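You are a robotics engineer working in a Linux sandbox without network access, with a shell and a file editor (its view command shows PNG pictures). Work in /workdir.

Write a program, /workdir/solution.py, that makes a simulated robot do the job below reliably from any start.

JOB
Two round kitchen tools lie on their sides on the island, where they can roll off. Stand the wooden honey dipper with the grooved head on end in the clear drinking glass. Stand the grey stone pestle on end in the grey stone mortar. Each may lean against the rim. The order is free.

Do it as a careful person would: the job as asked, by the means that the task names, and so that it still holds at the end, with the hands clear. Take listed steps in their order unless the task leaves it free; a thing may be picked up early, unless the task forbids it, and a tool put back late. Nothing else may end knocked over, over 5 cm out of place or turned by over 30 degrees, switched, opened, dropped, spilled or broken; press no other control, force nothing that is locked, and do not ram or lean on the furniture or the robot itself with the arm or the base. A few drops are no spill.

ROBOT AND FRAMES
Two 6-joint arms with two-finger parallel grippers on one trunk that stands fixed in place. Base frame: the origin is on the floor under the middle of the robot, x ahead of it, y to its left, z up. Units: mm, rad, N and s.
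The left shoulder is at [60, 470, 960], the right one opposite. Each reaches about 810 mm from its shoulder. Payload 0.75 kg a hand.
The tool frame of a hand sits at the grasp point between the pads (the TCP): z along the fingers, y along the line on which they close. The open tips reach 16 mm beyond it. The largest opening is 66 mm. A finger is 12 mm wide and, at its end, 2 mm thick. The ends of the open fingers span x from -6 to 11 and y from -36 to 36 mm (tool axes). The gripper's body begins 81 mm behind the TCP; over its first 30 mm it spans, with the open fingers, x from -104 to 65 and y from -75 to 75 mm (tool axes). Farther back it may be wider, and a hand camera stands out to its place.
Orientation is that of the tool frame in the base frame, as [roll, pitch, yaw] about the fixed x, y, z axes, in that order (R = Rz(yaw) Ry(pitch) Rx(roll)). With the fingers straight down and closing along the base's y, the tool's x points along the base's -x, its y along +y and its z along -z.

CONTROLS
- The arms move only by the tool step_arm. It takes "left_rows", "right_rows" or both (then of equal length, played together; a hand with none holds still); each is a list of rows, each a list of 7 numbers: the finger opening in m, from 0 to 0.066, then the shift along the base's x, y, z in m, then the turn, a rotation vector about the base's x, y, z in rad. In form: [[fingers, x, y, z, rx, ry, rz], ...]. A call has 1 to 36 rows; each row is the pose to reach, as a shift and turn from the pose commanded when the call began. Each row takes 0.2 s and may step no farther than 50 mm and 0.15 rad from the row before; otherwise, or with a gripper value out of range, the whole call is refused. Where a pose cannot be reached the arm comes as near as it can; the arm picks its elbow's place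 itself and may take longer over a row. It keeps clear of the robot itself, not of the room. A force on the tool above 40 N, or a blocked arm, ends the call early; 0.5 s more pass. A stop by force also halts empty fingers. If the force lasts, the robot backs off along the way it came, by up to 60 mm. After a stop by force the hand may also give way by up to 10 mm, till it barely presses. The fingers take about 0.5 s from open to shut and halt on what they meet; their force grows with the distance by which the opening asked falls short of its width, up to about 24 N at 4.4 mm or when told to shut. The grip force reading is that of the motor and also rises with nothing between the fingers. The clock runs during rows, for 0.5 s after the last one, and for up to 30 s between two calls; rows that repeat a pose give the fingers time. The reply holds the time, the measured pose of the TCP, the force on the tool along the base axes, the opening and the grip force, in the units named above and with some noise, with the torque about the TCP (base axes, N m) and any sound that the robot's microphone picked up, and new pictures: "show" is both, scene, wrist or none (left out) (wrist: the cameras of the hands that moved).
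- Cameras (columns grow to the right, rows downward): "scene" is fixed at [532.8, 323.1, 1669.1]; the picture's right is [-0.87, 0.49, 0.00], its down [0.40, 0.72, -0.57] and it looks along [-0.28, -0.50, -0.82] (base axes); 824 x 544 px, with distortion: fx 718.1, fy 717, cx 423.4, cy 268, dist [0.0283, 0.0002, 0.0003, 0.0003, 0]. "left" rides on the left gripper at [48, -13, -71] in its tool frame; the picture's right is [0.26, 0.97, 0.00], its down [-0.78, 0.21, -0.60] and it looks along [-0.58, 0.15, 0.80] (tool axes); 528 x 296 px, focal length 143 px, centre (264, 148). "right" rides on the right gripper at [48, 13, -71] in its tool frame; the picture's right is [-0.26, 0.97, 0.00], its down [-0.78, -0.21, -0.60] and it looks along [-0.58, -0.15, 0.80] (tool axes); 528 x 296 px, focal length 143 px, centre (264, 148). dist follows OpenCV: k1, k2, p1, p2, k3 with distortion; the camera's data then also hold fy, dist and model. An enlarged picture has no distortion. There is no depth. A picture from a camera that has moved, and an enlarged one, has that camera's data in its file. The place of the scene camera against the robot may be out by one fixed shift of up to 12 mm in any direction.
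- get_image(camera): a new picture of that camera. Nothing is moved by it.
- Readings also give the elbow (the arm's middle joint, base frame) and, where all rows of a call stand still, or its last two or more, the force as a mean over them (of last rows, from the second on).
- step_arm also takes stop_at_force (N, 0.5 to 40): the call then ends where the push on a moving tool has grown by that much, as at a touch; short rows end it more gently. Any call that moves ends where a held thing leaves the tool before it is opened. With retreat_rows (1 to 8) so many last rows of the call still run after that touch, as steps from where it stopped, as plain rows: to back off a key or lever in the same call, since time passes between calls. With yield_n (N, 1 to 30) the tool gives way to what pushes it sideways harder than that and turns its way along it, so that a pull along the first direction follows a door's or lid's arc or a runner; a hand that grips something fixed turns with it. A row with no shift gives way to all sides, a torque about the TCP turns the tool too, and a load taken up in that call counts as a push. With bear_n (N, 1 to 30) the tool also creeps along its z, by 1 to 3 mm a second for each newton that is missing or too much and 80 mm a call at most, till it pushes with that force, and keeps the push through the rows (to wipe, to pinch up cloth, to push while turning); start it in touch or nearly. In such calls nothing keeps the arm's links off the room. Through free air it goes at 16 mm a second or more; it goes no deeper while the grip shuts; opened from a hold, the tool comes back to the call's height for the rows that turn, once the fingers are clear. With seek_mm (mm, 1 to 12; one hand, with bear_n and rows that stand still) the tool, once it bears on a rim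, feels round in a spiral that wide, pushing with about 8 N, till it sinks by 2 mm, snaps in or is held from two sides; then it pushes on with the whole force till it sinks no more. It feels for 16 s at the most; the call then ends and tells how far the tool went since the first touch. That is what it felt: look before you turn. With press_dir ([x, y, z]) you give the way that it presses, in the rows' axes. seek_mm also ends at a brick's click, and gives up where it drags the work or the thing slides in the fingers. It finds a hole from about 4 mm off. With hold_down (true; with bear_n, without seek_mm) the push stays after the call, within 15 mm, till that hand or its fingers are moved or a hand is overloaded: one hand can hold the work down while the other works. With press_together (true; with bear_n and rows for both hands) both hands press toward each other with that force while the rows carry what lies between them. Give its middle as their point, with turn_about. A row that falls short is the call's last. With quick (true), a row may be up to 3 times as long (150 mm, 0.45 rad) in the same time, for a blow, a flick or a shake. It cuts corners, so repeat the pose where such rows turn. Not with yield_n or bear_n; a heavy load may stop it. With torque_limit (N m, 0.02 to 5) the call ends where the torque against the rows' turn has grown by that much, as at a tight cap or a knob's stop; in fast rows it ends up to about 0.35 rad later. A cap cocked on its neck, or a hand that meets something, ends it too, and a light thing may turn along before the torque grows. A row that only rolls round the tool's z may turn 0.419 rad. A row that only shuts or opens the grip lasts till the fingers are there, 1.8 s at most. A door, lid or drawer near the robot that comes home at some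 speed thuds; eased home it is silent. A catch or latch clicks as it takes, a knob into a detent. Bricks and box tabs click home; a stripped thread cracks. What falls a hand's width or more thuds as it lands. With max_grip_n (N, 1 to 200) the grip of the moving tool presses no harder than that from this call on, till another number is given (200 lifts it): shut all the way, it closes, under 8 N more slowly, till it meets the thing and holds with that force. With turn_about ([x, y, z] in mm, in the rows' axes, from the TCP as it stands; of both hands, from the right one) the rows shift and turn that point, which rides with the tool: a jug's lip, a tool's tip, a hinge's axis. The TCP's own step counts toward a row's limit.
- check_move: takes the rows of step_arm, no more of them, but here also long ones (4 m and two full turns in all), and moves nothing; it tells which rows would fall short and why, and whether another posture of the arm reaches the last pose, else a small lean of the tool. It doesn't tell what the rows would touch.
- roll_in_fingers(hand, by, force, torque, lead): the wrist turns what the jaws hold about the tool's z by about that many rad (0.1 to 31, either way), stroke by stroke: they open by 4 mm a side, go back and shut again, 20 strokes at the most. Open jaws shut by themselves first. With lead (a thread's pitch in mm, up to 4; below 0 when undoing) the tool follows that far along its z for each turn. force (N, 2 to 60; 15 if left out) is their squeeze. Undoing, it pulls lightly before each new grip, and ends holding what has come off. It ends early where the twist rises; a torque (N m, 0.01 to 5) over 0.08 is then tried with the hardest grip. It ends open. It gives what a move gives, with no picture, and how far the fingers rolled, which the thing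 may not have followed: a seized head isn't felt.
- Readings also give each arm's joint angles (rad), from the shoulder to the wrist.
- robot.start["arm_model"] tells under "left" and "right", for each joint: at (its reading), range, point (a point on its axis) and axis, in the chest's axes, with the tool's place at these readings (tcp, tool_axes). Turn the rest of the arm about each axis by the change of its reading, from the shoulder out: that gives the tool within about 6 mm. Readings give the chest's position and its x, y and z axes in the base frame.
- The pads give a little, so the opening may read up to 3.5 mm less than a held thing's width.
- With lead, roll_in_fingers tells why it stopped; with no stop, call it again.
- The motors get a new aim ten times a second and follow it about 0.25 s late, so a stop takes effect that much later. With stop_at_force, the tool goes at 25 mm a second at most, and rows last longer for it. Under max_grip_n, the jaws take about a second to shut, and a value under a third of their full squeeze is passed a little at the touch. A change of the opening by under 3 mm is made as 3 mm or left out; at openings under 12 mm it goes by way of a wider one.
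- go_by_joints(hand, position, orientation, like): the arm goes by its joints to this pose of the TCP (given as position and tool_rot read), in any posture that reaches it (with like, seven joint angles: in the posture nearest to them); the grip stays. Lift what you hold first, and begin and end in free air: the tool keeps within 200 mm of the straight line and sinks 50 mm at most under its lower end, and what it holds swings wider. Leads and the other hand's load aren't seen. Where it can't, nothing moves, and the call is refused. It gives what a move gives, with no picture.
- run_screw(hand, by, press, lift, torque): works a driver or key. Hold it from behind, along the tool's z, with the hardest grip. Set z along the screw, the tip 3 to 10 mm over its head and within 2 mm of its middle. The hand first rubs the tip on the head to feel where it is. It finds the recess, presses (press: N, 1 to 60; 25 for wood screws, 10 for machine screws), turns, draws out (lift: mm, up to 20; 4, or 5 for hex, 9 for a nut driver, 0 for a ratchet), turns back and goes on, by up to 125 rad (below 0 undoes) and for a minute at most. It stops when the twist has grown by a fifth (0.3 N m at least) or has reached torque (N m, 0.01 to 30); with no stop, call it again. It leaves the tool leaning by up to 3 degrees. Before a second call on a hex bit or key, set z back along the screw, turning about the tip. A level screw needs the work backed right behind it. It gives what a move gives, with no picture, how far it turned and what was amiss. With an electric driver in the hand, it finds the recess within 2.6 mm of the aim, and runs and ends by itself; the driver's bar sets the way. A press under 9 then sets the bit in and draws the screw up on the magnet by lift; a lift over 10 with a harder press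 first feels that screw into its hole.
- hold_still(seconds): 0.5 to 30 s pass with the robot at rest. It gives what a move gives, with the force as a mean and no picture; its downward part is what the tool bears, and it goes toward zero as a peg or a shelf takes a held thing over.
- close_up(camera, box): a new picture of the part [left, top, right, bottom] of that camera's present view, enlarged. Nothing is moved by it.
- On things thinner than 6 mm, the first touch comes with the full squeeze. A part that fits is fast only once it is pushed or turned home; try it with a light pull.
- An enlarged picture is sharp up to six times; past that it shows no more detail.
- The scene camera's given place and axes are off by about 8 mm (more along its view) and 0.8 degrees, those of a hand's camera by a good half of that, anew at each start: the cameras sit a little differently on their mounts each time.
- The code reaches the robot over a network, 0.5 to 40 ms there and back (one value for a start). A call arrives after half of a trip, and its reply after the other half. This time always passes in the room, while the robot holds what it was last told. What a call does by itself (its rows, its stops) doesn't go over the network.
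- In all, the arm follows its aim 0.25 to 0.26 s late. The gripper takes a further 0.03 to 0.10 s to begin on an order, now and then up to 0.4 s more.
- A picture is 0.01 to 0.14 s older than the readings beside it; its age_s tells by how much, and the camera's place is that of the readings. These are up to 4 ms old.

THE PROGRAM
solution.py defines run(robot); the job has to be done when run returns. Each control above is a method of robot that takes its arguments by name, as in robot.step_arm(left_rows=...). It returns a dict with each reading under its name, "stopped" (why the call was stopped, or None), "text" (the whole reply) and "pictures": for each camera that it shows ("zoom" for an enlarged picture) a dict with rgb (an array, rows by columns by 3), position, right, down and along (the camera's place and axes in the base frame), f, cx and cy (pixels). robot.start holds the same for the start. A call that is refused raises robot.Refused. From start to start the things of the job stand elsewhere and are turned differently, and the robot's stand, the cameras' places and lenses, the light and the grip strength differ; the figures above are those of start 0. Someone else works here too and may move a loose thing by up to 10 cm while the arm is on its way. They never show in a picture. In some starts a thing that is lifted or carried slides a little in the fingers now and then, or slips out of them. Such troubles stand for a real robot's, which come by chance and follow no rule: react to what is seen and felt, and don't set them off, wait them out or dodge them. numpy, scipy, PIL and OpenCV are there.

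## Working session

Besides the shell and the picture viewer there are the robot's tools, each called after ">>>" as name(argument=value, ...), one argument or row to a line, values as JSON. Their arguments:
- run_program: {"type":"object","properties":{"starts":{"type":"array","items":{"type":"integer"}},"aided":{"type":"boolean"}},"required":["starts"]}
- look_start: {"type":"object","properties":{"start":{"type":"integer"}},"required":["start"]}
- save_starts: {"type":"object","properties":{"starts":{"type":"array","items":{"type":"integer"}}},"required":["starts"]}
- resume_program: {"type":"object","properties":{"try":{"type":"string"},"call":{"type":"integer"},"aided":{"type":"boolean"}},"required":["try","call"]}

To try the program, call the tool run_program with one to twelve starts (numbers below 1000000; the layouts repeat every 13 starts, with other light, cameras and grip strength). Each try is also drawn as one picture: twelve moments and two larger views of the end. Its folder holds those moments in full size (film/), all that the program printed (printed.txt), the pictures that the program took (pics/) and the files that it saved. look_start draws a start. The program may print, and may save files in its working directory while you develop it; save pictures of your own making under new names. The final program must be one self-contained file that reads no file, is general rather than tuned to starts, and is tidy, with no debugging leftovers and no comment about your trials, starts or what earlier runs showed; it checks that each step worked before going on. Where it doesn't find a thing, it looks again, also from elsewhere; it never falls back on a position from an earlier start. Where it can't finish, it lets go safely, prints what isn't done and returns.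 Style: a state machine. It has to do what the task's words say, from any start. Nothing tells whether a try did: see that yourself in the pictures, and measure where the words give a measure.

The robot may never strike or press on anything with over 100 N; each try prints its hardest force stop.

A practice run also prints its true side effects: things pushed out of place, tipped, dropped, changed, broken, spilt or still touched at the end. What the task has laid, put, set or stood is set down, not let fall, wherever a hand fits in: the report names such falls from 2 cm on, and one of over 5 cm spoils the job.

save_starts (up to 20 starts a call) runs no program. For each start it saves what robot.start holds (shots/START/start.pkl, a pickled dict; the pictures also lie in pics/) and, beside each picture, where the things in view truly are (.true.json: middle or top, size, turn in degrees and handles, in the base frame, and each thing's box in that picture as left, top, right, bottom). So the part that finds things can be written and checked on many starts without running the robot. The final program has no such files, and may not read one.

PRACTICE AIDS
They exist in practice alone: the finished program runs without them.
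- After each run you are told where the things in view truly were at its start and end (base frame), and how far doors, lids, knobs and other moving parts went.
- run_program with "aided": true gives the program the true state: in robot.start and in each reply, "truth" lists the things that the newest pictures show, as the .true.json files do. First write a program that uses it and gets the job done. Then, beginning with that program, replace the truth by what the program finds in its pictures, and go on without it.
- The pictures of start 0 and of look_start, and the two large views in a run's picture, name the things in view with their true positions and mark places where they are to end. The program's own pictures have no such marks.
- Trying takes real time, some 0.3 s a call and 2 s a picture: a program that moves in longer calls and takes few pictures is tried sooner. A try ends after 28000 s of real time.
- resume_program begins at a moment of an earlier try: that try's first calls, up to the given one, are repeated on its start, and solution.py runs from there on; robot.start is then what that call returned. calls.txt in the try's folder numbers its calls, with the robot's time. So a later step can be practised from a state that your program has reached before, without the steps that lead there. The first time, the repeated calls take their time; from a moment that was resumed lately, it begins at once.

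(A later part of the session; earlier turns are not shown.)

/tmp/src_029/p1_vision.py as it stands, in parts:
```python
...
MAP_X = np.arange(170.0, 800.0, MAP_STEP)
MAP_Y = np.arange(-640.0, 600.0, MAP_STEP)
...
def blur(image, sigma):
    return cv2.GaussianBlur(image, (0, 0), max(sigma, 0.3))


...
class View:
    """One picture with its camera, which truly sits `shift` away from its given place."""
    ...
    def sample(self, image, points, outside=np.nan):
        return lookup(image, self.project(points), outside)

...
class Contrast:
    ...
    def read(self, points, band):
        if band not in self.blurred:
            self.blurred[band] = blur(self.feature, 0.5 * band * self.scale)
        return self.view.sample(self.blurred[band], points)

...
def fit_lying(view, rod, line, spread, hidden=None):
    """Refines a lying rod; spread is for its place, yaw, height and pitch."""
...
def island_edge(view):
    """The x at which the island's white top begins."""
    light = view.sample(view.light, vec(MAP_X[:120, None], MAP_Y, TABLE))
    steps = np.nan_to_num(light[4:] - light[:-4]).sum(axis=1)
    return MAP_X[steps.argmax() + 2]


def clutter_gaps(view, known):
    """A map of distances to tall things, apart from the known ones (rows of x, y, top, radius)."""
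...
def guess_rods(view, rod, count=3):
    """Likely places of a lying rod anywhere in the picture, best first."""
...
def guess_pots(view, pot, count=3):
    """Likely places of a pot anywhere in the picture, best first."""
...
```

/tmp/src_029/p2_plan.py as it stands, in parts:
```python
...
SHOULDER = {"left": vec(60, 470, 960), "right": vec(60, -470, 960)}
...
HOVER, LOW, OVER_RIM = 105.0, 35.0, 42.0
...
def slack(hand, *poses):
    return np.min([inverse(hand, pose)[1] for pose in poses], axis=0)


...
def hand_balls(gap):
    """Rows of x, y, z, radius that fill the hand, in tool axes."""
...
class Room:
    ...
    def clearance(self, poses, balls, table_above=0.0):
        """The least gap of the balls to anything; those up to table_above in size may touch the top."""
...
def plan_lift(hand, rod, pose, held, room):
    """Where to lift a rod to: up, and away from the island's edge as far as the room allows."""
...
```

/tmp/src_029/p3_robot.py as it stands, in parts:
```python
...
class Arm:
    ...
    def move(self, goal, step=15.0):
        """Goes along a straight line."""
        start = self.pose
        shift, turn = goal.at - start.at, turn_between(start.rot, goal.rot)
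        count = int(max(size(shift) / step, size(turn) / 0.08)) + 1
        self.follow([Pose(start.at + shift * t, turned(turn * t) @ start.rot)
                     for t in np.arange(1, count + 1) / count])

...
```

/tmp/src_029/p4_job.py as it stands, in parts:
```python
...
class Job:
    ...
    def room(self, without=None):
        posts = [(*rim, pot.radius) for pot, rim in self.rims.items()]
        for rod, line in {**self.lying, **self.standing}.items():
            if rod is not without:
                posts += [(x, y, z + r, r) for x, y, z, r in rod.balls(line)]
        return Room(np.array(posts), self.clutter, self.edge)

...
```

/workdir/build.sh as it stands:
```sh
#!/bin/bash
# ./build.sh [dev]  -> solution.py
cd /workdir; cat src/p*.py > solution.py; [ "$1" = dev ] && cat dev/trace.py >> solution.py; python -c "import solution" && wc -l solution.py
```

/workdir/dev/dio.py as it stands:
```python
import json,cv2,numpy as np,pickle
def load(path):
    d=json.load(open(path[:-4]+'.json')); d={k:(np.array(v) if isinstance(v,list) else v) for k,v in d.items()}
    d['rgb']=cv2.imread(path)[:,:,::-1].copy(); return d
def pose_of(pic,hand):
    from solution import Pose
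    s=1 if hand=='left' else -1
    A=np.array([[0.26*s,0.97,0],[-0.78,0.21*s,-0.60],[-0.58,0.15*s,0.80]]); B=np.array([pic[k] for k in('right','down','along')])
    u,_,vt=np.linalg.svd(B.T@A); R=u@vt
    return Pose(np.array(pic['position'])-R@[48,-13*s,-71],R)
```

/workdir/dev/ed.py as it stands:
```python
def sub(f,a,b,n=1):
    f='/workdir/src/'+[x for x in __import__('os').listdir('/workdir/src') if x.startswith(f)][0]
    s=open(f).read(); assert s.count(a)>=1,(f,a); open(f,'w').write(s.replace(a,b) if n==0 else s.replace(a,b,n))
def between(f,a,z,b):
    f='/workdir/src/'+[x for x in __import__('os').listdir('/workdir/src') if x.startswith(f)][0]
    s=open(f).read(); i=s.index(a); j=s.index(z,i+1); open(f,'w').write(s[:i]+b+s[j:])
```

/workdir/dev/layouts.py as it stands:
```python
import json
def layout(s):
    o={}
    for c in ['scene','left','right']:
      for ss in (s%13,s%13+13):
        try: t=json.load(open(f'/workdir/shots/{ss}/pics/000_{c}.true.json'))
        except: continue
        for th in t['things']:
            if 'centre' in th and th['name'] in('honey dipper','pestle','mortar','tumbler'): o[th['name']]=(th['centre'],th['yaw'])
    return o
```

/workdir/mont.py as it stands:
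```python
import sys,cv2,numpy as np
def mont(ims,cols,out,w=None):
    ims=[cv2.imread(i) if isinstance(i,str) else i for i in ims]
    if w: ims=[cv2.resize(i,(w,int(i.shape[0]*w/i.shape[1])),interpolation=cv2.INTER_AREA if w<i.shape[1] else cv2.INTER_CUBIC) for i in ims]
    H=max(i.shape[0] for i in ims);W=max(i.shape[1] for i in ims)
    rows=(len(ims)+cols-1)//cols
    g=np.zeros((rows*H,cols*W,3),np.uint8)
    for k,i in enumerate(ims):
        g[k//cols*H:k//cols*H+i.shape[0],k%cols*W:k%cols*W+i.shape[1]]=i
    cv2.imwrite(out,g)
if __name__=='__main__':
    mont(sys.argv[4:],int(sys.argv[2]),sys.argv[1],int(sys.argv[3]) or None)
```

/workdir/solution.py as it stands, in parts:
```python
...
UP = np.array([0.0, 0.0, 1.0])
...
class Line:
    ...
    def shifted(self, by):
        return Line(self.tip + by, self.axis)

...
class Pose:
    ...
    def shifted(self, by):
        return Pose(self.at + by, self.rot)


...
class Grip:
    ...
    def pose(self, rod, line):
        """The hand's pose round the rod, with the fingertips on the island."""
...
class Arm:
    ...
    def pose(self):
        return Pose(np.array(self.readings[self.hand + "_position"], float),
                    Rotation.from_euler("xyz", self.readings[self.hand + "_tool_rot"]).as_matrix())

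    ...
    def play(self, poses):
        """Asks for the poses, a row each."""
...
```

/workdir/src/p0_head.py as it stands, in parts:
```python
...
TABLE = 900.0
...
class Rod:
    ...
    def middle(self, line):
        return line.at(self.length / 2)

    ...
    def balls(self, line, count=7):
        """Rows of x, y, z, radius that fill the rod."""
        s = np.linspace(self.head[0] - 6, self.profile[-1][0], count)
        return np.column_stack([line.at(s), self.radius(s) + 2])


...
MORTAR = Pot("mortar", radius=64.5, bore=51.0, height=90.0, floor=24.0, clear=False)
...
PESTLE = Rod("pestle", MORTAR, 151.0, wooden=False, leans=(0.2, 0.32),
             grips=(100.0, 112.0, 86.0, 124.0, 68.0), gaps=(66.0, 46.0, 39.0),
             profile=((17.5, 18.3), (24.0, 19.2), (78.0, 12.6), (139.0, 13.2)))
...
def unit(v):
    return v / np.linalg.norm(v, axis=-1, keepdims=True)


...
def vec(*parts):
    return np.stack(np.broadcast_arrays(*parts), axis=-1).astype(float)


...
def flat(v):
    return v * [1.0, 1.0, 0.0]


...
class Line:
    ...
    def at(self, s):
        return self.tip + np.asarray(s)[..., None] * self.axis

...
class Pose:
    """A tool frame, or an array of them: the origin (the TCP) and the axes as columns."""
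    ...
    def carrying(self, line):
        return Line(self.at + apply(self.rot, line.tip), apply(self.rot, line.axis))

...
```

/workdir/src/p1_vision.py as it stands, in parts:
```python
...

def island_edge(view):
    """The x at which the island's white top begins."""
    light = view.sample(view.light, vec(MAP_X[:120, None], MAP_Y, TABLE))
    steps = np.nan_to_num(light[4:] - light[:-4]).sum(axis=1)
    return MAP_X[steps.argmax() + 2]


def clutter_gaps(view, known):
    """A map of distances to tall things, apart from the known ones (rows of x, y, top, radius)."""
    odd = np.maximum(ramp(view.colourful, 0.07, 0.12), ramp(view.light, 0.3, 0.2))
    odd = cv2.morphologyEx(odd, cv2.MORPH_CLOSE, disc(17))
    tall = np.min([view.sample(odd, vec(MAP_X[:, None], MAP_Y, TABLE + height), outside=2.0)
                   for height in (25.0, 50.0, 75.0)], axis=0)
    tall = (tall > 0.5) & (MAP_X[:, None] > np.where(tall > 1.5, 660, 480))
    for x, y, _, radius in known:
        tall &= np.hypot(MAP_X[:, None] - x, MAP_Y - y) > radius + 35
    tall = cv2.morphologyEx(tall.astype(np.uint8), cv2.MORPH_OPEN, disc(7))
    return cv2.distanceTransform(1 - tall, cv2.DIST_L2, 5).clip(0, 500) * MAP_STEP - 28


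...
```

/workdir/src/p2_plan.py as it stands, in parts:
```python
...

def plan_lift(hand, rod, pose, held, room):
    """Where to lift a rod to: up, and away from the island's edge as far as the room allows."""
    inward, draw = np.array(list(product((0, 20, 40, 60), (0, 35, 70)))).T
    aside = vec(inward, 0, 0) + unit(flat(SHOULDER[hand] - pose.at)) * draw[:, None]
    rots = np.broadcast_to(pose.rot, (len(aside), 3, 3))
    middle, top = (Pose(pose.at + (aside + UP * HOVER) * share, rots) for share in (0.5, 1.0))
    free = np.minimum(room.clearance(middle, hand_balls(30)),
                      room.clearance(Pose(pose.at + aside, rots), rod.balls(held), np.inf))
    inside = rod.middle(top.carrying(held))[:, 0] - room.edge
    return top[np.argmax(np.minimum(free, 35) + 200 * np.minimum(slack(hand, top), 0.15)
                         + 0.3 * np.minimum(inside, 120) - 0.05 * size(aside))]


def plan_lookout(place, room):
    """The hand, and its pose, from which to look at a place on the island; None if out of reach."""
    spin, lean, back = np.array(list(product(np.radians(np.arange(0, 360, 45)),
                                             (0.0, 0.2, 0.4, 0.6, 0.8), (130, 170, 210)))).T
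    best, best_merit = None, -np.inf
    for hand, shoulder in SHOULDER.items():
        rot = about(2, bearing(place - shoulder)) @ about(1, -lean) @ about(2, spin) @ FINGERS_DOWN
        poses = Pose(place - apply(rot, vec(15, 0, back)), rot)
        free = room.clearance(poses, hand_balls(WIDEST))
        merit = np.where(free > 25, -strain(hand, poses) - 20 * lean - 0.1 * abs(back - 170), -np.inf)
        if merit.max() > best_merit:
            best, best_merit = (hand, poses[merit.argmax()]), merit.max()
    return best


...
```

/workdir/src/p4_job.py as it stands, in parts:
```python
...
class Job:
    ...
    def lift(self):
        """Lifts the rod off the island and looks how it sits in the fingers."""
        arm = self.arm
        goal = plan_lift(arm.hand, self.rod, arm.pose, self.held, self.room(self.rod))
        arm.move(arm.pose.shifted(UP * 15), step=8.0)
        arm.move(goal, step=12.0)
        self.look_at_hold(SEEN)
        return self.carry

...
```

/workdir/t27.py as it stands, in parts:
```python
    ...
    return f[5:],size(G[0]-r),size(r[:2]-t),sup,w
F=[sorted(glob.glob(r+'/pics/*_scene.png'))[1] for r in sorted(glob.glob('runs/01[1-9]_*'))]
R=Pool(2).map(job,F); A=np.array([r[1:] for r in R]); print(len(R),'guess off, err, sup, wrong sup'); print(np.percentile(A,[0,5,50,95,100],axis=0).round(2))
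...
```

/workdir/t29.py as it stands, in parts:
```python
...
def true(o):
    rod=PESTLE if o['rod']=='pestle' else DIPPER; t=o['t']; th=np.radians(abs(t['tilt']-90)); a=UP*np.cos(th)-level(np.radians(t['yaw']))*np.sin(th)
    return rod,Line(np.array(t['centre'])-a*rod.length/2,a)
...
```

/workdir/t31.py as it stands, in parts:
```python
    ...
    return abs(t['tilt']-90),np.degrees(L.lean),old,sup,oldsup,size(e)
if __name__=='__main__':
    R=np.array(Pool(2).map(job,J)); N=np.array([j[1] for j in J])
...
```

View /workdir/runs/029_start126/film.png

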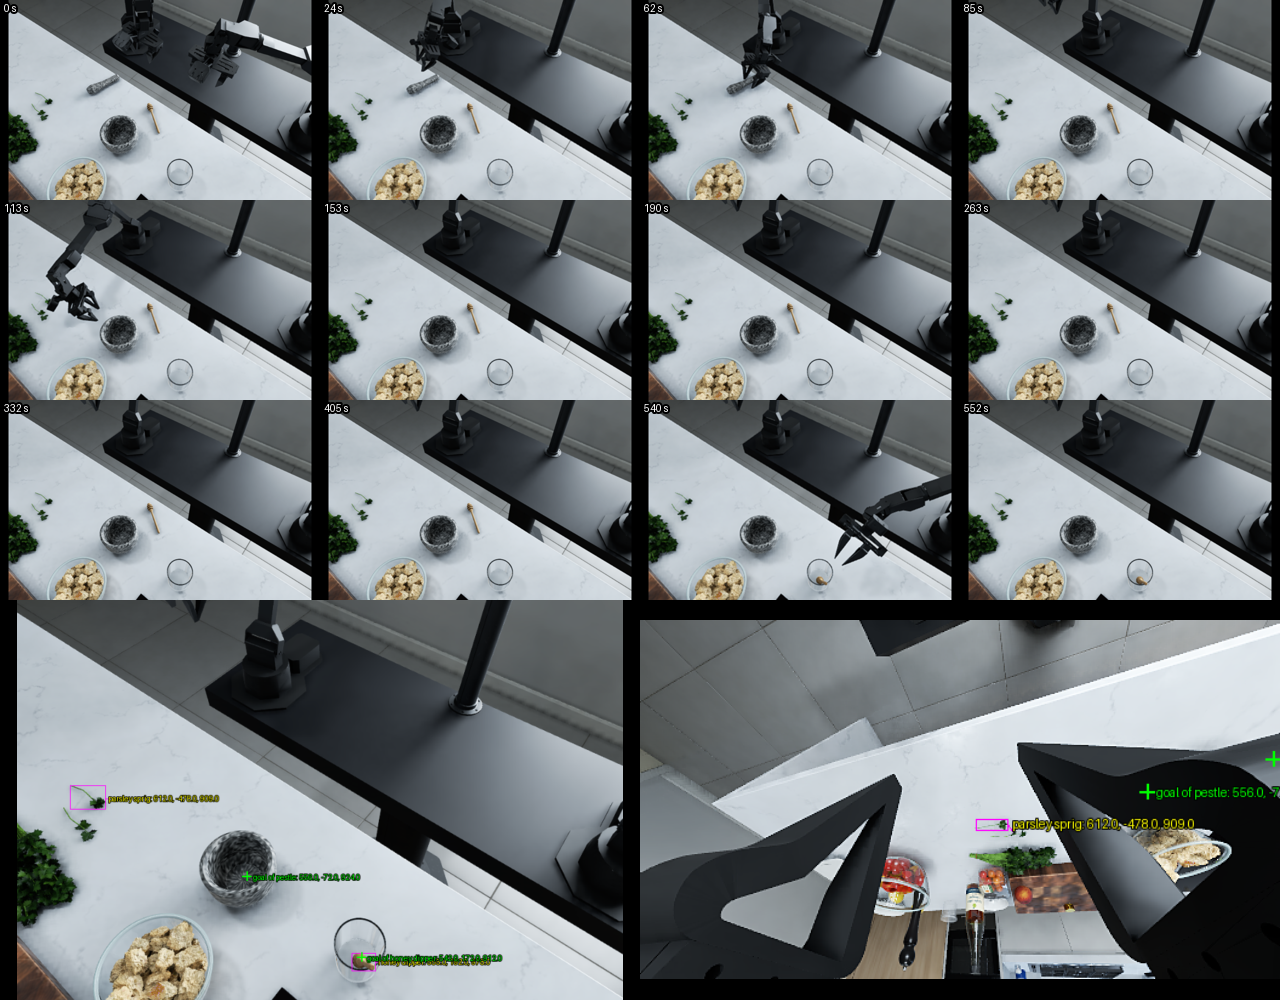

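```bash
cd /workdir && cat > /tmp/x.py <<'EOF'
def run(robot):
    print({k:robot.start[k] for k in('time_s','right_position','right_tool_rot','right_opening')})
    for k in range(12):
        r=robot.get_image(camera='scene'); T={t['name']:t for t in r.get('truth') or []}; p=T.get('pestle')
        print(r.get('time_s'),p and (p['centre'],p['yaw'],p['tilt']))
        robot.hold_still(seconds=0.5)
EOF
cp /tmp/x.py solution.py; python mont.py m.png 2 700 runs/029_start126/pics/004_scene.png runs/029_start126/pics/018_scene.png runs/029_start126/pics/013_right.png runs/029_start126/pics/039_right.png
```

```text
(no output)
```

>>> resume_program(
  try="029_start126",
  call=40,
  aided=true,
)

```text
start 126: the program ran to its end; ended at 85 s after 24 calls; force stops 0; side effects: pestle on the floor; picture: runs/030_start126/film.png
truly, at the start (base frame, mm): honey dipper middle [406.0, -46.0, 912.0], turned -124.0 degrees; tumbler top [542.0, 172.0, 912.0], turned 173.0 degrees; pestle middle [409.0, -324.0, 919.0], turned -15.0 degrees; mortar top [556.0, -72.0, 924.0], turned -152.0 degrees; mortar middle [556.0, -72.0, 945.0], turned -152.0 degrees; tumbler middle [542.0, 172.0, 946.0], turned 173.0 degrees; piece of bread middle [699.0, -55.0, 980.0]; piece of bread middle [714.0, -92.0, 971.0]; piece of bread middle [709.0, -85.0, 953.0]; piece of bread middle [699.0, -41.0, 950.0]; piece of bread middle [723.0, -75.0, 968.0]; piece of bread middle [714.0, -24.0, 974.0]; piece of bread middle [705.0, -16.0, 950.0]; piece of bread middle [734.0, -104.0, 956.0]
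truly, at the end (base frame, mm): honey dipper middle [406.0, -46.0, 912.0], turned -124.0 degrees; tumbler top [542.0, 172.0, 912.0], turned 173.0 degrees; pestle middle [-77.0, -849.0, 18.0], turned -137.0 degrees; mortar top [556.0, -72.0, 924.0], turned -152.0 degrees; parsley sprig middle [612.0, -478.0, 909.0], turned 94.0 degrees; mortar middle [556.0, -72.0, 945.0], turned -152.0 degrees; parsley sprig middle [662.0, -435.0, 909.0], turned 86.0 degrees; piece of bread middle [714.0, -92.0, 971.0]; piece of bread middle [709.0, -85.0, 953.0]; piece of bread middle [699.0, -55.0, 980.0]; piece of bread middle [734.0, -104.0, 956.0]; bunch of parsley middle [774.0, -439.0, 934.0], turned 76.0 degrees; piece of bread middle [723.0, -75.0, 968.0]; piece of bread middle [699.0, -41.0, 950.0]; piece of bread middle [752.0, -95.0, 968.0]; piece of bread middle [741.0, -77.0, 952.0]
{'time_s': 73.1, 'right_position': [374.0, -324.4, 1018.5], 'right_tool_rot': [3.108, -0.48, -0.278], 'right_opening': 0.0}
None ([-32.0, -280.0, 38.0], 127.0, 38)
None ([-170.0, -698.0, 15.0], -162.0, 159)
None ([-108.0, -815.0, 18.0], -139.0, 68)
None ([-75.0, -850.0, 18.0], -137.0, 78)
None ([-77.0, -849.0, 18.0], -137.0, 72)
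None ([-77.0, -849.0, 18.0], -137.0, 72)
None ([-77.0, -849.0, 18.0], -137.0, 72)
None ([-77.0, -849.0, 18.0], -137.0, 72)
None ([-77.0, -849.0, 18.0], -137.0, 72)
None ([-77.0, -849.0, 18.0], -137.0, 72)
None ([-77.0, -849.0, 18.0], -137.0, 72)
None ([-77.0, -849.0, 18.0], -137.0, 72)
```

View /workdir/m.png

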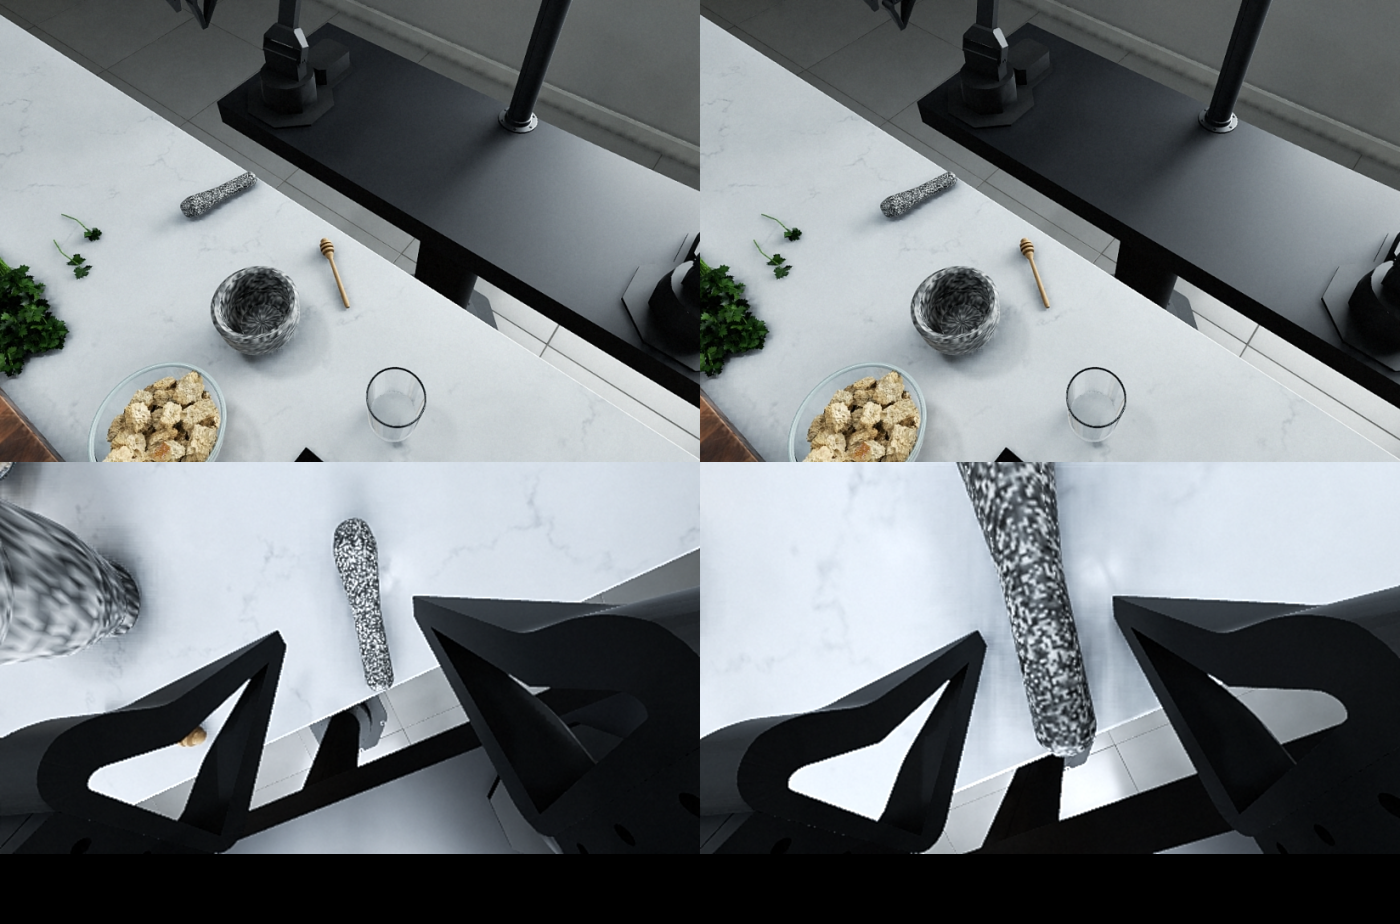

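```bash
cd /workdir && ls runs/029_start126 runs/029_start126/film; cat > /tmp/x.py <<'EOF'

def run(robot):
    class _A(Arm):
        def __init__(s,robot,hand): s.robot,s.hand,s.readings=robot,hand,robot.start; s.gap,s.sides=0.,np.zeros(6)
    a=_A(robot,'right')
    def tr(tag):
        r=robot.get_image(camera='right'); T={t['name']:t for t in r.get('truth') or []}; p=T.get('pestle')
        print(tag,a.pose.at,a.opening,p and (p['centre'],p['yaw'],p['tilt']))
    tr('start')
    for k in range(9):
        try: a.play([a.pose.shifted(UP*12)])
        except Setback as e: print(e); tr('slip'); break
        tr(k)
EOF
cat src/p*.py /tmp/x.py > solution.py
python - <<'EOF'
import glob,pickle,numpy as np
for run in sorted(glob.glob('/workdir/runs/0[12]*')):
    try: L=pickle.load(open(run+'/log.pkl','rb'))
    except Exception: continue
    last={}; pend=None
    for n,kw,r in L:
        T={t['name']:t for t in r.get('truth') or [] if t['name'] in('pestle','honey dipper')}
        if pend and pend[0] in T:
            b,a=pend[1],T[pend[0]]; d=np.array(a['centre'])-b['centre']; ax=np.array([np.cos(np.radians(b['yaw'])),np.sin(np.radians(b['yaw']))])
            print(run[14:],pend[0][:3],'row',pend[3],'handz',pend[2][2],'from',b['centre'],'moved',d.round(),'toward head %.0f'%(d[:2]@ax),'yaw',b['yaw'],a['yaw']); pend=None
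        last.update(T)
        if r.get('stopped') and 'left the tool' in r['stopped'] and last:
            h='left' if 'left_rows' in kw else 'right'; p=np.array(r[h+'_position']); nm=min(last,key=lambda k:np.linalg.norm(np.array(last[k]['centre'])-p)); pend=(nm,last[nm],p,r['stopped'].split()[3])
EOF
```

```text
runs/029_start126:
calls.txt
film
film.png
pics
printed.txt
solution.py

runs/029_start126/film:
00_0s.png
01_24s.png
02_62s.png
03_85s.png
04_113s.png
05_153s.png
06_190s.png
07_263s.png
08_332s.png
09_405s.png
10_540s.png
11_552s.png
011_start17 pes row 8 handz 1001.4 from [377.0, -309.0, 919.0] moved [0. 0. 0.] toward head 0 yaw -120.0 -120.0
011_start19 pes row 11 handz 1016.7 from [411.0, -99.0, 915.0] moved [0. 0. 0.] toward head 0 yaw -121.0 -121.0
012_start14 hon row 5 handz 972.7 from [318.0, 85.0, 912.0] moved [0. 0. 0.] toward head 0 yaw -74.0 -74.0
012_start14 hon row 7 handz 990.4 from [342.0, 99.0, 912.0] moved [0. 0. 0.] toward head 0 yaw -75.0 -75.0
012_start14 hon row 5 handz 970.2 from [346.0, 101.0, 912.0] moved [0. 0. 0.] toward head 0 yaw -75.0 -75.0
013_start14 hon row 10 handz 1012.6 from [329.0, 135.0, 912.0] moved [0. 0. 0.] toward head 0 yaw -66.0 -66.0
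013_start14 hon row 6 handz 985.3 from [339.0, 143.0, 912.0] moved [0. 0. 0.] toward head 0 yaw -66.0 -66.0
013_start26 pes row 6 handz 982.1 from [427.0, -204.0, 919.0] moved [0. 0. 0.] toward head 0 yaw 57.0 57.0
013_start29 hon row 10 handz 1023.6 from [402.0, -62.0, 911.0] moved [0. 0. 0.] toward head 0 yaw 76.0 76.0
015_start61 hon row 9 handz 1000.7 from [459.0, -6.0, 911.0] moved [0. 0. 0.] toward head 0 yaw -122.0 -122.0
015_start64 hon row 6 handz 979.2 from [395.0, 27.0, 912.0] moved [0. 0. 0.] toward head 0 yaw -19.0 -19.0
015_start65 pes row 4 handz 969.7 from [387.0, -227.0, 919.0] moved [0. 0. 0.] toward head 0 yaw 56.0 56.0
015_start65 pes row 4 handz 974.8 from [399.0, -291.0, 915.0] moved [0. 0. 0.] toward head 0 yaw 35.0 35.0
017_start66 pes row 5 handz 975.3 from [319.0, -138.0, 919.0] moved [0. 0. 0.] toward head 0 yaw 83.0 83.0
024_start73 pes row 10 handz 1046.0 from [438.0, -273.0, 981.0] moved [0. 0. 0.] toward head 0 yaw 20.0 20.0
026_start102 pes row 6 handz 984.3 from [425.0, -192.0, 919.0] moved [0. 0. 0.] toward head 0 yaw -177.0 -177.0
026_start102 pes row 6 handz 986.6 from [428.0, -195.0, 919.0] moved [0. 0. 0.] toward head 0 yaw -177.0 -177.0
027_start73 pes row 10 handz 1024.9 from [374.0, -87.0, 919.0] moved [0. 0. 0.] toward head 0 yaw 26.0 26.0
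027_start75 pes row 6 handz 995.5 from [386.0, -314.0, 916.0] moved [0. 0. 0.] toward head 0 yaw 94.0 94.0
027_start85 pes row 8 handz 1012.2 from [404.0, -240.0, 915.0] moved [0. 0. 0.] toward head 0 yaw 22.0 22.0
027_start85 pes row 8 handz 1020.5 from [372.0, -255.0, 914.0] moved [0. 0. 0.] toward head 0 yaw 21.0 21.0
027_start85 hon row 7 handz 978.0 from [347.0, 136.0, 912.0] moved [0. 0. 0.] toward head 0 yaw 30.0 30.0
027_start85 hon row 6 handz 968.1 from [352.0, 135.0, 912.0] moved [0. 0. 0.] toward head 0 yaw 31.0 31.0
027_start87 hon row 3 handz 1034.6 from [553.0, 163.0, 971.0] moved [0. 0. 0.] toward head 0 yaw 143.0 143.0
027_start88 pes row 6 handz 986.0 from [357.0, -285.0, 919.0] moved [0. 0. 0.] toward head 0 yaw 113.0 113.0
027_start90 hon row 9 handz 1007.3 from [397.0, 46.0, 911.0] moved [0. 0. 0.] toward head 0 yaw -19.0 -19.0
```

>>> resume_program(
  try="029_start126",
  call=39,
  aided=true,
)

```text
start 126: the program ran to its end; ended at 77 s after 19 calls; force stops 0; side effects: pestle on the floor; picture: runs/031_start126/film.png
truly, at the start (base frame, mm): honey dipper middle [406.0, -46.0, 912.0], turned -124.0 degrees; tumbler top [542.0, 172.0, 912.0], turned 173.0 degrees; pestle middle [409.0, -324.0, 919.0], turned -15.0 degrees; mortar top [556.0, -72.0, 924.0], turned -152.0 degrees; mortar middle [556.0, -72.0, 945.0], turned -152.0 degrees; tumbler middle [542.0, 172.0, 946.0], turned 173.0 degrees; piece of bread middle [699.0, -55.0, 980.0]; piece of bread middle [714.0, -92.0, 971.0]; piece of bread middle [709.0, -85.0, 953.0]; piece of bread middle [699.0, -41.0, 950.0]; piece of bread middle [723.0, -75.0, 968.0]; piece of bread middle [714.0, -24.0, 974.0]; piece of bread middle [705.0, -16.0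, 950.0]; piece of bread middle [734.0, -104.0, 956.0]
truly, at the end (base frame, mm): honey dipper middle [406.0, -46.0, 912.0], turned -124.0 degrees; tumbler top [542.0, 172.0, 912.0], turned 173.0 degrees; pestle middle [333.0, -337.0, 913.0], turned -22.0 degrees; mortar top [556.0, -72.0, 924.0], turned -152.0 degrees; parsley sprig middle [612.0, -478.0, 909.0], turned 94.0 degrees; mortar middle [556.0, -72.0, 945.0], turned -152.0 degrees; parsley sprig middle [662.0, -435.0, 909.0], turned 86.0 degrees; piece of bread middle [714.0, -92.0, 971.0]; piece of bread middle [709.0, -85.0, 953.0]; piece of bread middle [699.0, -55.0, 980.0]; piece of bread middle [734.0, -104.0, 956.0]; bunch of parsley middle [774.0, -439.0, 934.0], turned 76.0 degrees; piece of bread middle [723.0, -75.0, 968.0]; piece of bread middle [699.0, -41.0, 950.0]; piece of bread middle [752.0, -95.0, 968.0]; piece of bread middle [741.0, -77.0, 952.0]
start [ 369.9 -327.4  928. ] 25.6 ([405.0, -328.0, 919.0], -13.0, 0)
0 [ 369.9 -327.2  938.3] 25.6 ([405.0, -329.0, 926.0], -14.0, 8)
1 [ 370.2 -327.1  949.6] 25.6 ([404.0, -329.0, 934.0], -14.0, 16)
2 [ 371.3 -326.4  961.7] 25.2 ([404.0, -329.0, 942.0], -15.0, 25)
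3 [ 371.9 -325.9  973.6] 25.2 ([403.0, -329.0, 951.0], -16.0, 33)
4 [ 371.8 -325.1  986.3] 25.2 ([400.0, -328.0, 959.0], -17.0, 44)
5 [ 372.1 -324.6  996. ] 25.2 ([398.0, -327.0, 968.0], -18.0, 48)
6 [ 372.7 -324.2 1009. ] 25.2 ([399.0, -328.0, 981.0], -18.0, 48)
7 [ 372.4 -325.1 1021. ] 25.2 ([398.0, -328.0, 993.0], -18.0, 48)
stopped in row 1 (right hand): the held thing left the tool; the commanded pose is now the measured one
slip [ 373.9 -324.  1036.2] 0.0 ([333.0, -336.0, 913.0], -22.0, 116)
```

```bash
cd /workdir; ./build.sh; cat > t35.py <<'EOF'
import glob,pickle,numpy as np
for run in sorted(glob.glob('/workdir/runs/0[12]*')):
    try: L=pickle.load(open(run+'/log.pkl','rb'))
    except Exception: continue
    last={}; pend=None; grip=None; prev=None
    for n,kw,r in L:
        T={t['name']:t for t in r.get('truth') or [] if t['name'] in('pestle','honey dipper')}
        if pend and n=='get_image' and kw['camera']=='scene' and pend[0] in T:
            nm,b,g,p,row=pend; a=T[nm]; d=np.array(a['centre'])-b['centre']-(p-g); ax=np.array([np.cos(np.radians(b['yaw'])),np.sin(np.radians(b['yaw']))])
            print(run[14:],nm[:3],'row',row,'hand moved',(p-g).round(),'s %.0f'%((75 if nm=='pestle' else 70)+(np.array(b['centre'])-g)[:2]@ax),'rel: toward head %.0f side %.0f'%(d[:2]@ax,ax[0]*d[1]-ax[1]*d[0]),'dyaw',a['yaw']-b['yaw']); pend=None
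        if n=='step_arm':
            h='left' if 'left_rows' in kw else 'right'; p=np.array(r[h+'_position']); op=kw[h+'_rows'][-1][0]
            if op==0 and prev and last:
                nm=min(last,key=lambda k:np.linalg.norm(np.array(last[k]['centre'])-p)); grip=(nm,last[nm],p)
            prev=op
            if r.get('stopped') and 'left the tool' in r['stopped'] and grip: pend=(*grip,p,r['stopped'].split()[3])
        last.update(T)
EOF
python t35.py; python - <<'EOF'
import sys; sys.path.insert(0,'/workdir/dev'); sys.path.insert(0,'/workdir')
from dio import *; from solution import *
v=View(load('/workdir/runs/029_start126/pics/018_scene.png')); print('edge',island_edge(v))
l=fit_lying(v,PESTLE,guess_rods(v,PESTLE)[0],(10,.12,1,.01)); print(PESTLE.middle(l[0]),l[1])
m=guess_pots(v,MORTAR)[0]; print(m)
c=clutter_gaps(v,[(*m,65)]); print(c[((np.arange(400,560,20)-170)//2),int((-340+640)/2)].round())
EOF
```

```text
1510 solution.py
011_start17 pes row 8 hand moved [48.  1. 84.] s 115 rel: toward head -16 side -12 dyaw -7.0
011_start19 pes row 11 hand moved [ 64.   3. 104.] s 119 rel: toward head 82 side -15 dyaw -187.0
012_start14 hon row 5 hand moved [30. -3. 55.] s 137 rel: toward head -13 side -21 dyaw -9.0
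012_start14 hon row 7 hand moved [41. -1. 71.] s 133 rel: toward head -19 side -12 dyaw -1.0
012_start14 hon row 5 hand moved [18. -1. 50.] s 133 rel: toward head -6 side -13 dyaw 0.0
013_start14 hon row 10 hand moved [58. -3. 96.] s 137 rel: toward head -66 side -15 dyaw -1.0
013_start14 hon row 6 hand moved [25. -2. 68.] s 135 rel: toward head -15 side -10 dyaw 0.0
013_start26 pes row 6 hand moved [-24. -17.  57.] s 118 rel: toward head 11 side -8 dyaw 1.0
013_start29 hon row 10 hand moved [ 23.   3. 104.] s 130 rel: toward head -44 side -0 dyaw 1.0
015_start61 hon row 9 hand moved [39. 25. 88.] s 132 rel: toward head -20 side 1 dyaw 1.0
015_start64 hon row 6 hand moved [ 3. -0. 63.] s 134 rel: toward head -8 side -0 dyaw 1.0
015_start65 pes row 4 hand moved [-2. -6. 48.] s 104 rel: toward head 2 side 4 dyaw -1.0
015_start65 pes row 4 hand moved [ -1. -12.  51.] s 103 rel: toward head 3 side 13 dyaw 2.0
017_start66 pes row 5 hand moved [23.  2. 53.] s 105 rel: toward head -9 side 19 dyaw 1.0
024_start73 pes row 10 hand moved [  94. -166.  130.] s 101 rel: toward head -3 side 1 dyaw 1.0
026_start102 pes row 6 hand moved [ 2.  2. 63.] s 98 rel: toward head -8 side 4 dyaw 0.0
026_start102 pes row 6 hand moved [ 2.  0. 64.] s 100 rel: toward head -1 side 3 dyaw 0.0
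027_start73 pes row 10 hand moved [  4. -24. 107.] s 103 rel: toward head -14 side 4 dyaw -2.0
027_start75 pes row 6 hand moved [-12. -17.  74.] s 103 rel: toward head -7 side 19 dyaw -1.0
027_start85 pes row 8 hand moved [ 2.  2. 90.] s 107 rel: toward head -25 side -2 dyaw -8.0
027_start85 pes row 8 hand moved [  3.   3. 101.] s 110 rel: toward head -39 side -2 dyaw -2.0
027_start85 hon row 7 hand moved [38. -1. 63.] s 130 rel: toward head -22 side 11 dyaw 0.0
027_start85 hon row 6 hand moved [19. -0. 53.] s 134 rel: toward head -13 side 6 dyaw 1.0
027_start87 hon row 3 hand moved [147. 196. 123.] s 135 rel: toward head -63 side -30 dyaw 263.0
027_start88 pes row 6 hand moved [37.  3. 65.] s 104 rel: toward head -4 side 28 dyaw 0.0
027_start90 hon row 9 hand moved [ 3. -3. 91.] s 137 rel: toward head -15 side 20 dyaw 2.0
edge 266.0
[ 418.42873278 -312.62047115  916.51304348] 0.7979407979407979
[568. -58. 990.]
[314. 294. 274. 254. 234. 214. 194. 174.]
```

```bash
cd /workdir && cat > t36.py <<'EOF'
import sys,glob,os,json; sys.path.insert(0,'dev')
from dio import *; from solution import *
from layouts import layout
E={}
for s in range(13):
    T=[t for f in glob.glob(f'shots/{s}/pics/*.true.json') for t in (lambda j:j if isinstance(j,list) else j.get('things',j))(json.load(open(f)))]
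    xs=sorted(t['centre'][0] for t in T if t['name']=='parsley sprig'); b=min(t['centre'][0] for t in T if t['name']=='piece of bread')
    E[s]=270 if b<690 else 320
print(E)
P=[]
for run in sorted(glob.glob('runs/0[12]*')):
    pics=[p for p in sorted(glob.glob(run+'/pics/*_scene.png')) if not os.path.basename(p).startswith('000')]
    if pics and '_start' in run and int(run[5:8]) not in(19,20,21,22,23,25,28): P.append((int(run.split('start')[1]),pics[0]))
def edge2(view):
    light = view.sample(blur(view.light,0.7), vec(MAP_X[:120, None], MAP_Y, TABLE))
    steps = np.nanmean(np.minimum(abs(light[4:] - light[:-4]), 0.15), axis=1)
    return steps
if __name__=='__main__':
    R=[]
    for s,p in P:
        v=View(load(p)); e=island_edge(v); st=edge2(v); top=st.argmax(); last=np.flatnonzero(st>0.6*st.max())[-1]
        R.append((s,E[s%13],e,MAP_X[top+2],MAP_X[last]))
    R=np.array(R); print(len(R))
    for k in(2,3,4): d=R[:,k]-R[:,1]; print(np.percentile(d,[0,5,50,95,100]),R[abs(d)>22][:,[0,1,k]].tolist())
EOF
python t36.py
```

```text
Traceback (most recent call last):
  File "/workdir/t36.py", line 7, in <module>
    xs=sorted(t['centre'][0] for t in T if t['name']=='parsley sprig'); b=min(t['centre'][0] for t in T if t['name']=='piece of bread')
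                                                                          ~~~^^^^^^^^^^^^^^^^^^^^^^^^^^^^^^^^^^^^^^^^^^^^^^^^^^^^^^^^^^
ValueError: min() iterable argument is empty
```

```bash
cd /workdir && python - <<'EOF'
s=open('t36.py').read()
i=s.index("    T=[t for f"); j=s.index("print(E)")
s=s[:i]+"""    T=[t for k in range(s,60,13) for f in glob.glob(f'shots/{k}/pics/*.true.json') for t in (lambda j:j if isinstance(j,list) else j.get('things',j))(json.load(open(f)))]
    xs=[t['centre'][0] for t in T if t['name']=='parsley sprig' and t['yaw']==94]; b=[t['centre'][0] for t in T if t['name']=='piece of bread' and t['centre'][2]==980]
    E[s]=(xs[0]-292 if xs else b[0]-379)
"""+s[j:]
open('t36.py','w').write(s)
EOF
python t36.py
```

```text
{0: 320.0, 1: 270.0, 2: 270.0, 3: 270.0, 4: 270.0, 5: 270.0, 6: 270.0, 7: 270.0, 8: 270.0, 9: 320.0, 10: 270.0, 11: 320.0, 12: 270.0}
98
[-72. -62.  -2.  28.  34.] [[13.0, 320.0, 248.0], [16.0, 270.0, 294.0], [13.0, 320.0, 248.0], [24.0, 320.0, 270.0], [24.0, 320.0, 270.0], [27.0, 270.0, 298.0], [24.0, 320.0, 270.0], [63.0, 320.0, 354.0], [64.0, 270.0, 228.0], [65.0, 320.0, 258.0], [63.0, 320.0, 354.0], [64.0, 270.0, 228.0], [68.0, 270.0, 242.0], [63.0, 320.0, 354.0], [65.0, 320.0, 258.0], [68.0, 270.0, 242.0], [100.0, 320.0, 274.0], [101.0, 270.0, 244.0], [102.0, 320.0, 280.0], [102.0, 320.0, 280.0], [68.0, 270.0, 242.0], [72.0, 270.0, 294.0], [74.0, 320.0, 272.0], [76.0, 320.0, 258.0], [78.0, 320.0, 250.0], [79.0, 270.0, 294.0], [102.0, 320.0, 280.0], [74.0, 320.0, 272.0], [81.0, 270.0, 294.0], [90.0, 270.0, 234.0], [121.0, 270.0, 298.0], [122.0, 270.0, 304.0], [126.0, 320.0, 266.0], [128.0, 320.0, 254.0], [130.0, 320.0, 294.0]]
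[-28.  -12.3   6.   26.3  34. ] [[27.0, 270.0, 296.0], [63.0, 320.0, 354.0], [63.0, 320.0, 354.0], [63.0, 320.0, 354.0], [101.0, 270.0, 242.0], [72.0, 270.0, 294.0], [78.0, 320.0, 344.0], [79.0, 270.0, 296.0], [81.0, 270.0, 296.0], [121.0, 270.0, 298.0], [122.0, 270.0, 304.0], [130.0, 320.0, 292.0]]
[-26.   -8.3   8.   30.   34. ] [[16.0, 270.0, 294.0], [27.0, 270.0, 300.0], [63.0, 320.0, 354.0], [63.0, 320.0, 354.0], [63.0, 320.0, 354.0], [101.0, 270.0, 244.0], [72.0, 270.0, 294.0], [78.0, 320.0, 344.0], [79.0, 270.0, 296.0], [80.0, 270.0, 296.0], [121.0, 270.0, 300.0], [122.0, 270.0, 304.0], [130.0, 320.0, 296.0]]
```

```bash
cd /workdir && cat > /tmp/e4.py <<'EOF'
import sys; sys.path.insert(0,'/workdir/dev')
from ed import *
between('p1','def island_edge','def clutter_gaps','''def island_edge(view):
    """The x at which the island's top begins: there the brightness steps all along its length."""
    light = view.sample(blur(view.light, 0.7), vec(MAP_X[:120, None], MAP_Y, TABLE))
    steps = np.ma.masked_invalid(np.minimum(abs(light[4:] - light[:-4]), 0.15)).mean(axis=1)
    return MAP_X[steps.argmax() + 2]


''')
between('p2','def plan_lift','def plan_lookout','''def plan_lift(hand, rod, pose, held, room):
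    """Two poses to lift a rod by: low and away from the island's edge as the room allows, then high."""
    inward, draw = np.array(list(product(range(0, 101, 20), (0, 35, 70)))).T
    rots = np.broadcast_to(pose.rot, (len(inward), 3, 3))
    low = Pose(pose.at + vec(inward, 0, LOW), rots)
    top = low.shifted(UP * (HOVER - LOW) + unit(flat(SHOULDER[hand] - pose.at)) * draw[:, None])
    way = [Pose((a.at + b.at) / 2, rots) for a, b in ((pose, low), (low, low), (low, top), (top, top))]
    free = np.min([room.clearance(p, hand_balls(30), 8.0) for p in way[1:]]
                  + [room.clearance(Pose(flat(p.at) + UP * pose.at[2], rots), rod.balls(held), np.inf)
                     for p in way], axis=0)
    inside = rod.middle(top.carrying(held))[:, 0] - room.edge
    k = np.argmax(np.minimum(free, 30) + 200 * np.minimum(slack(hand, low, top), 0.15)
                  + 0.4 * np.minimum(inside, 150) - 0.05 * (inward + draw))
    return low[k], top[k]


''')
sub('p4','''        goal = plan_lift(arm.hand, self.rod, arm.pose, self.held, self.room(self.rod))
        arm.move(arm.pose.shifted(UP * 15), step=8.0)
        arm.move(goal, step=12.0)
''','''        low, top = plan_lift(arm.hand, self.rod, arm.pose, self.held, self.room(self.rod))
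        arm.move(arm.pose.shifted(UP * 15), step=8.0)
        arm.move(low, step=12.0)
        arm.move(top, step=12.0)
''')
EOF
python /tmp/e4.py; ./build.sh; cd runs/029_start120; ls pics/*_right.png | head -12 | tr '\n' ' '; cd ../..; python mont.py m.png 2 700 $(ls runs/029_start120/pics/*_scene.png | sed -n 2,3p) $(ls runs/029_start120/pics/*_right.png | sed -n '2p;3p;9p;11p')
```

```text
1514 solution.py
pics/000_right.png pics/014_right.png pics/019_right.png pics/033_right.png pics/038_right.png pics/052_right.png pics/057_right.png pics/071_right.png pics/075_right.png pics/088_right.png pics/092_right.png pics/105_right.png 
```

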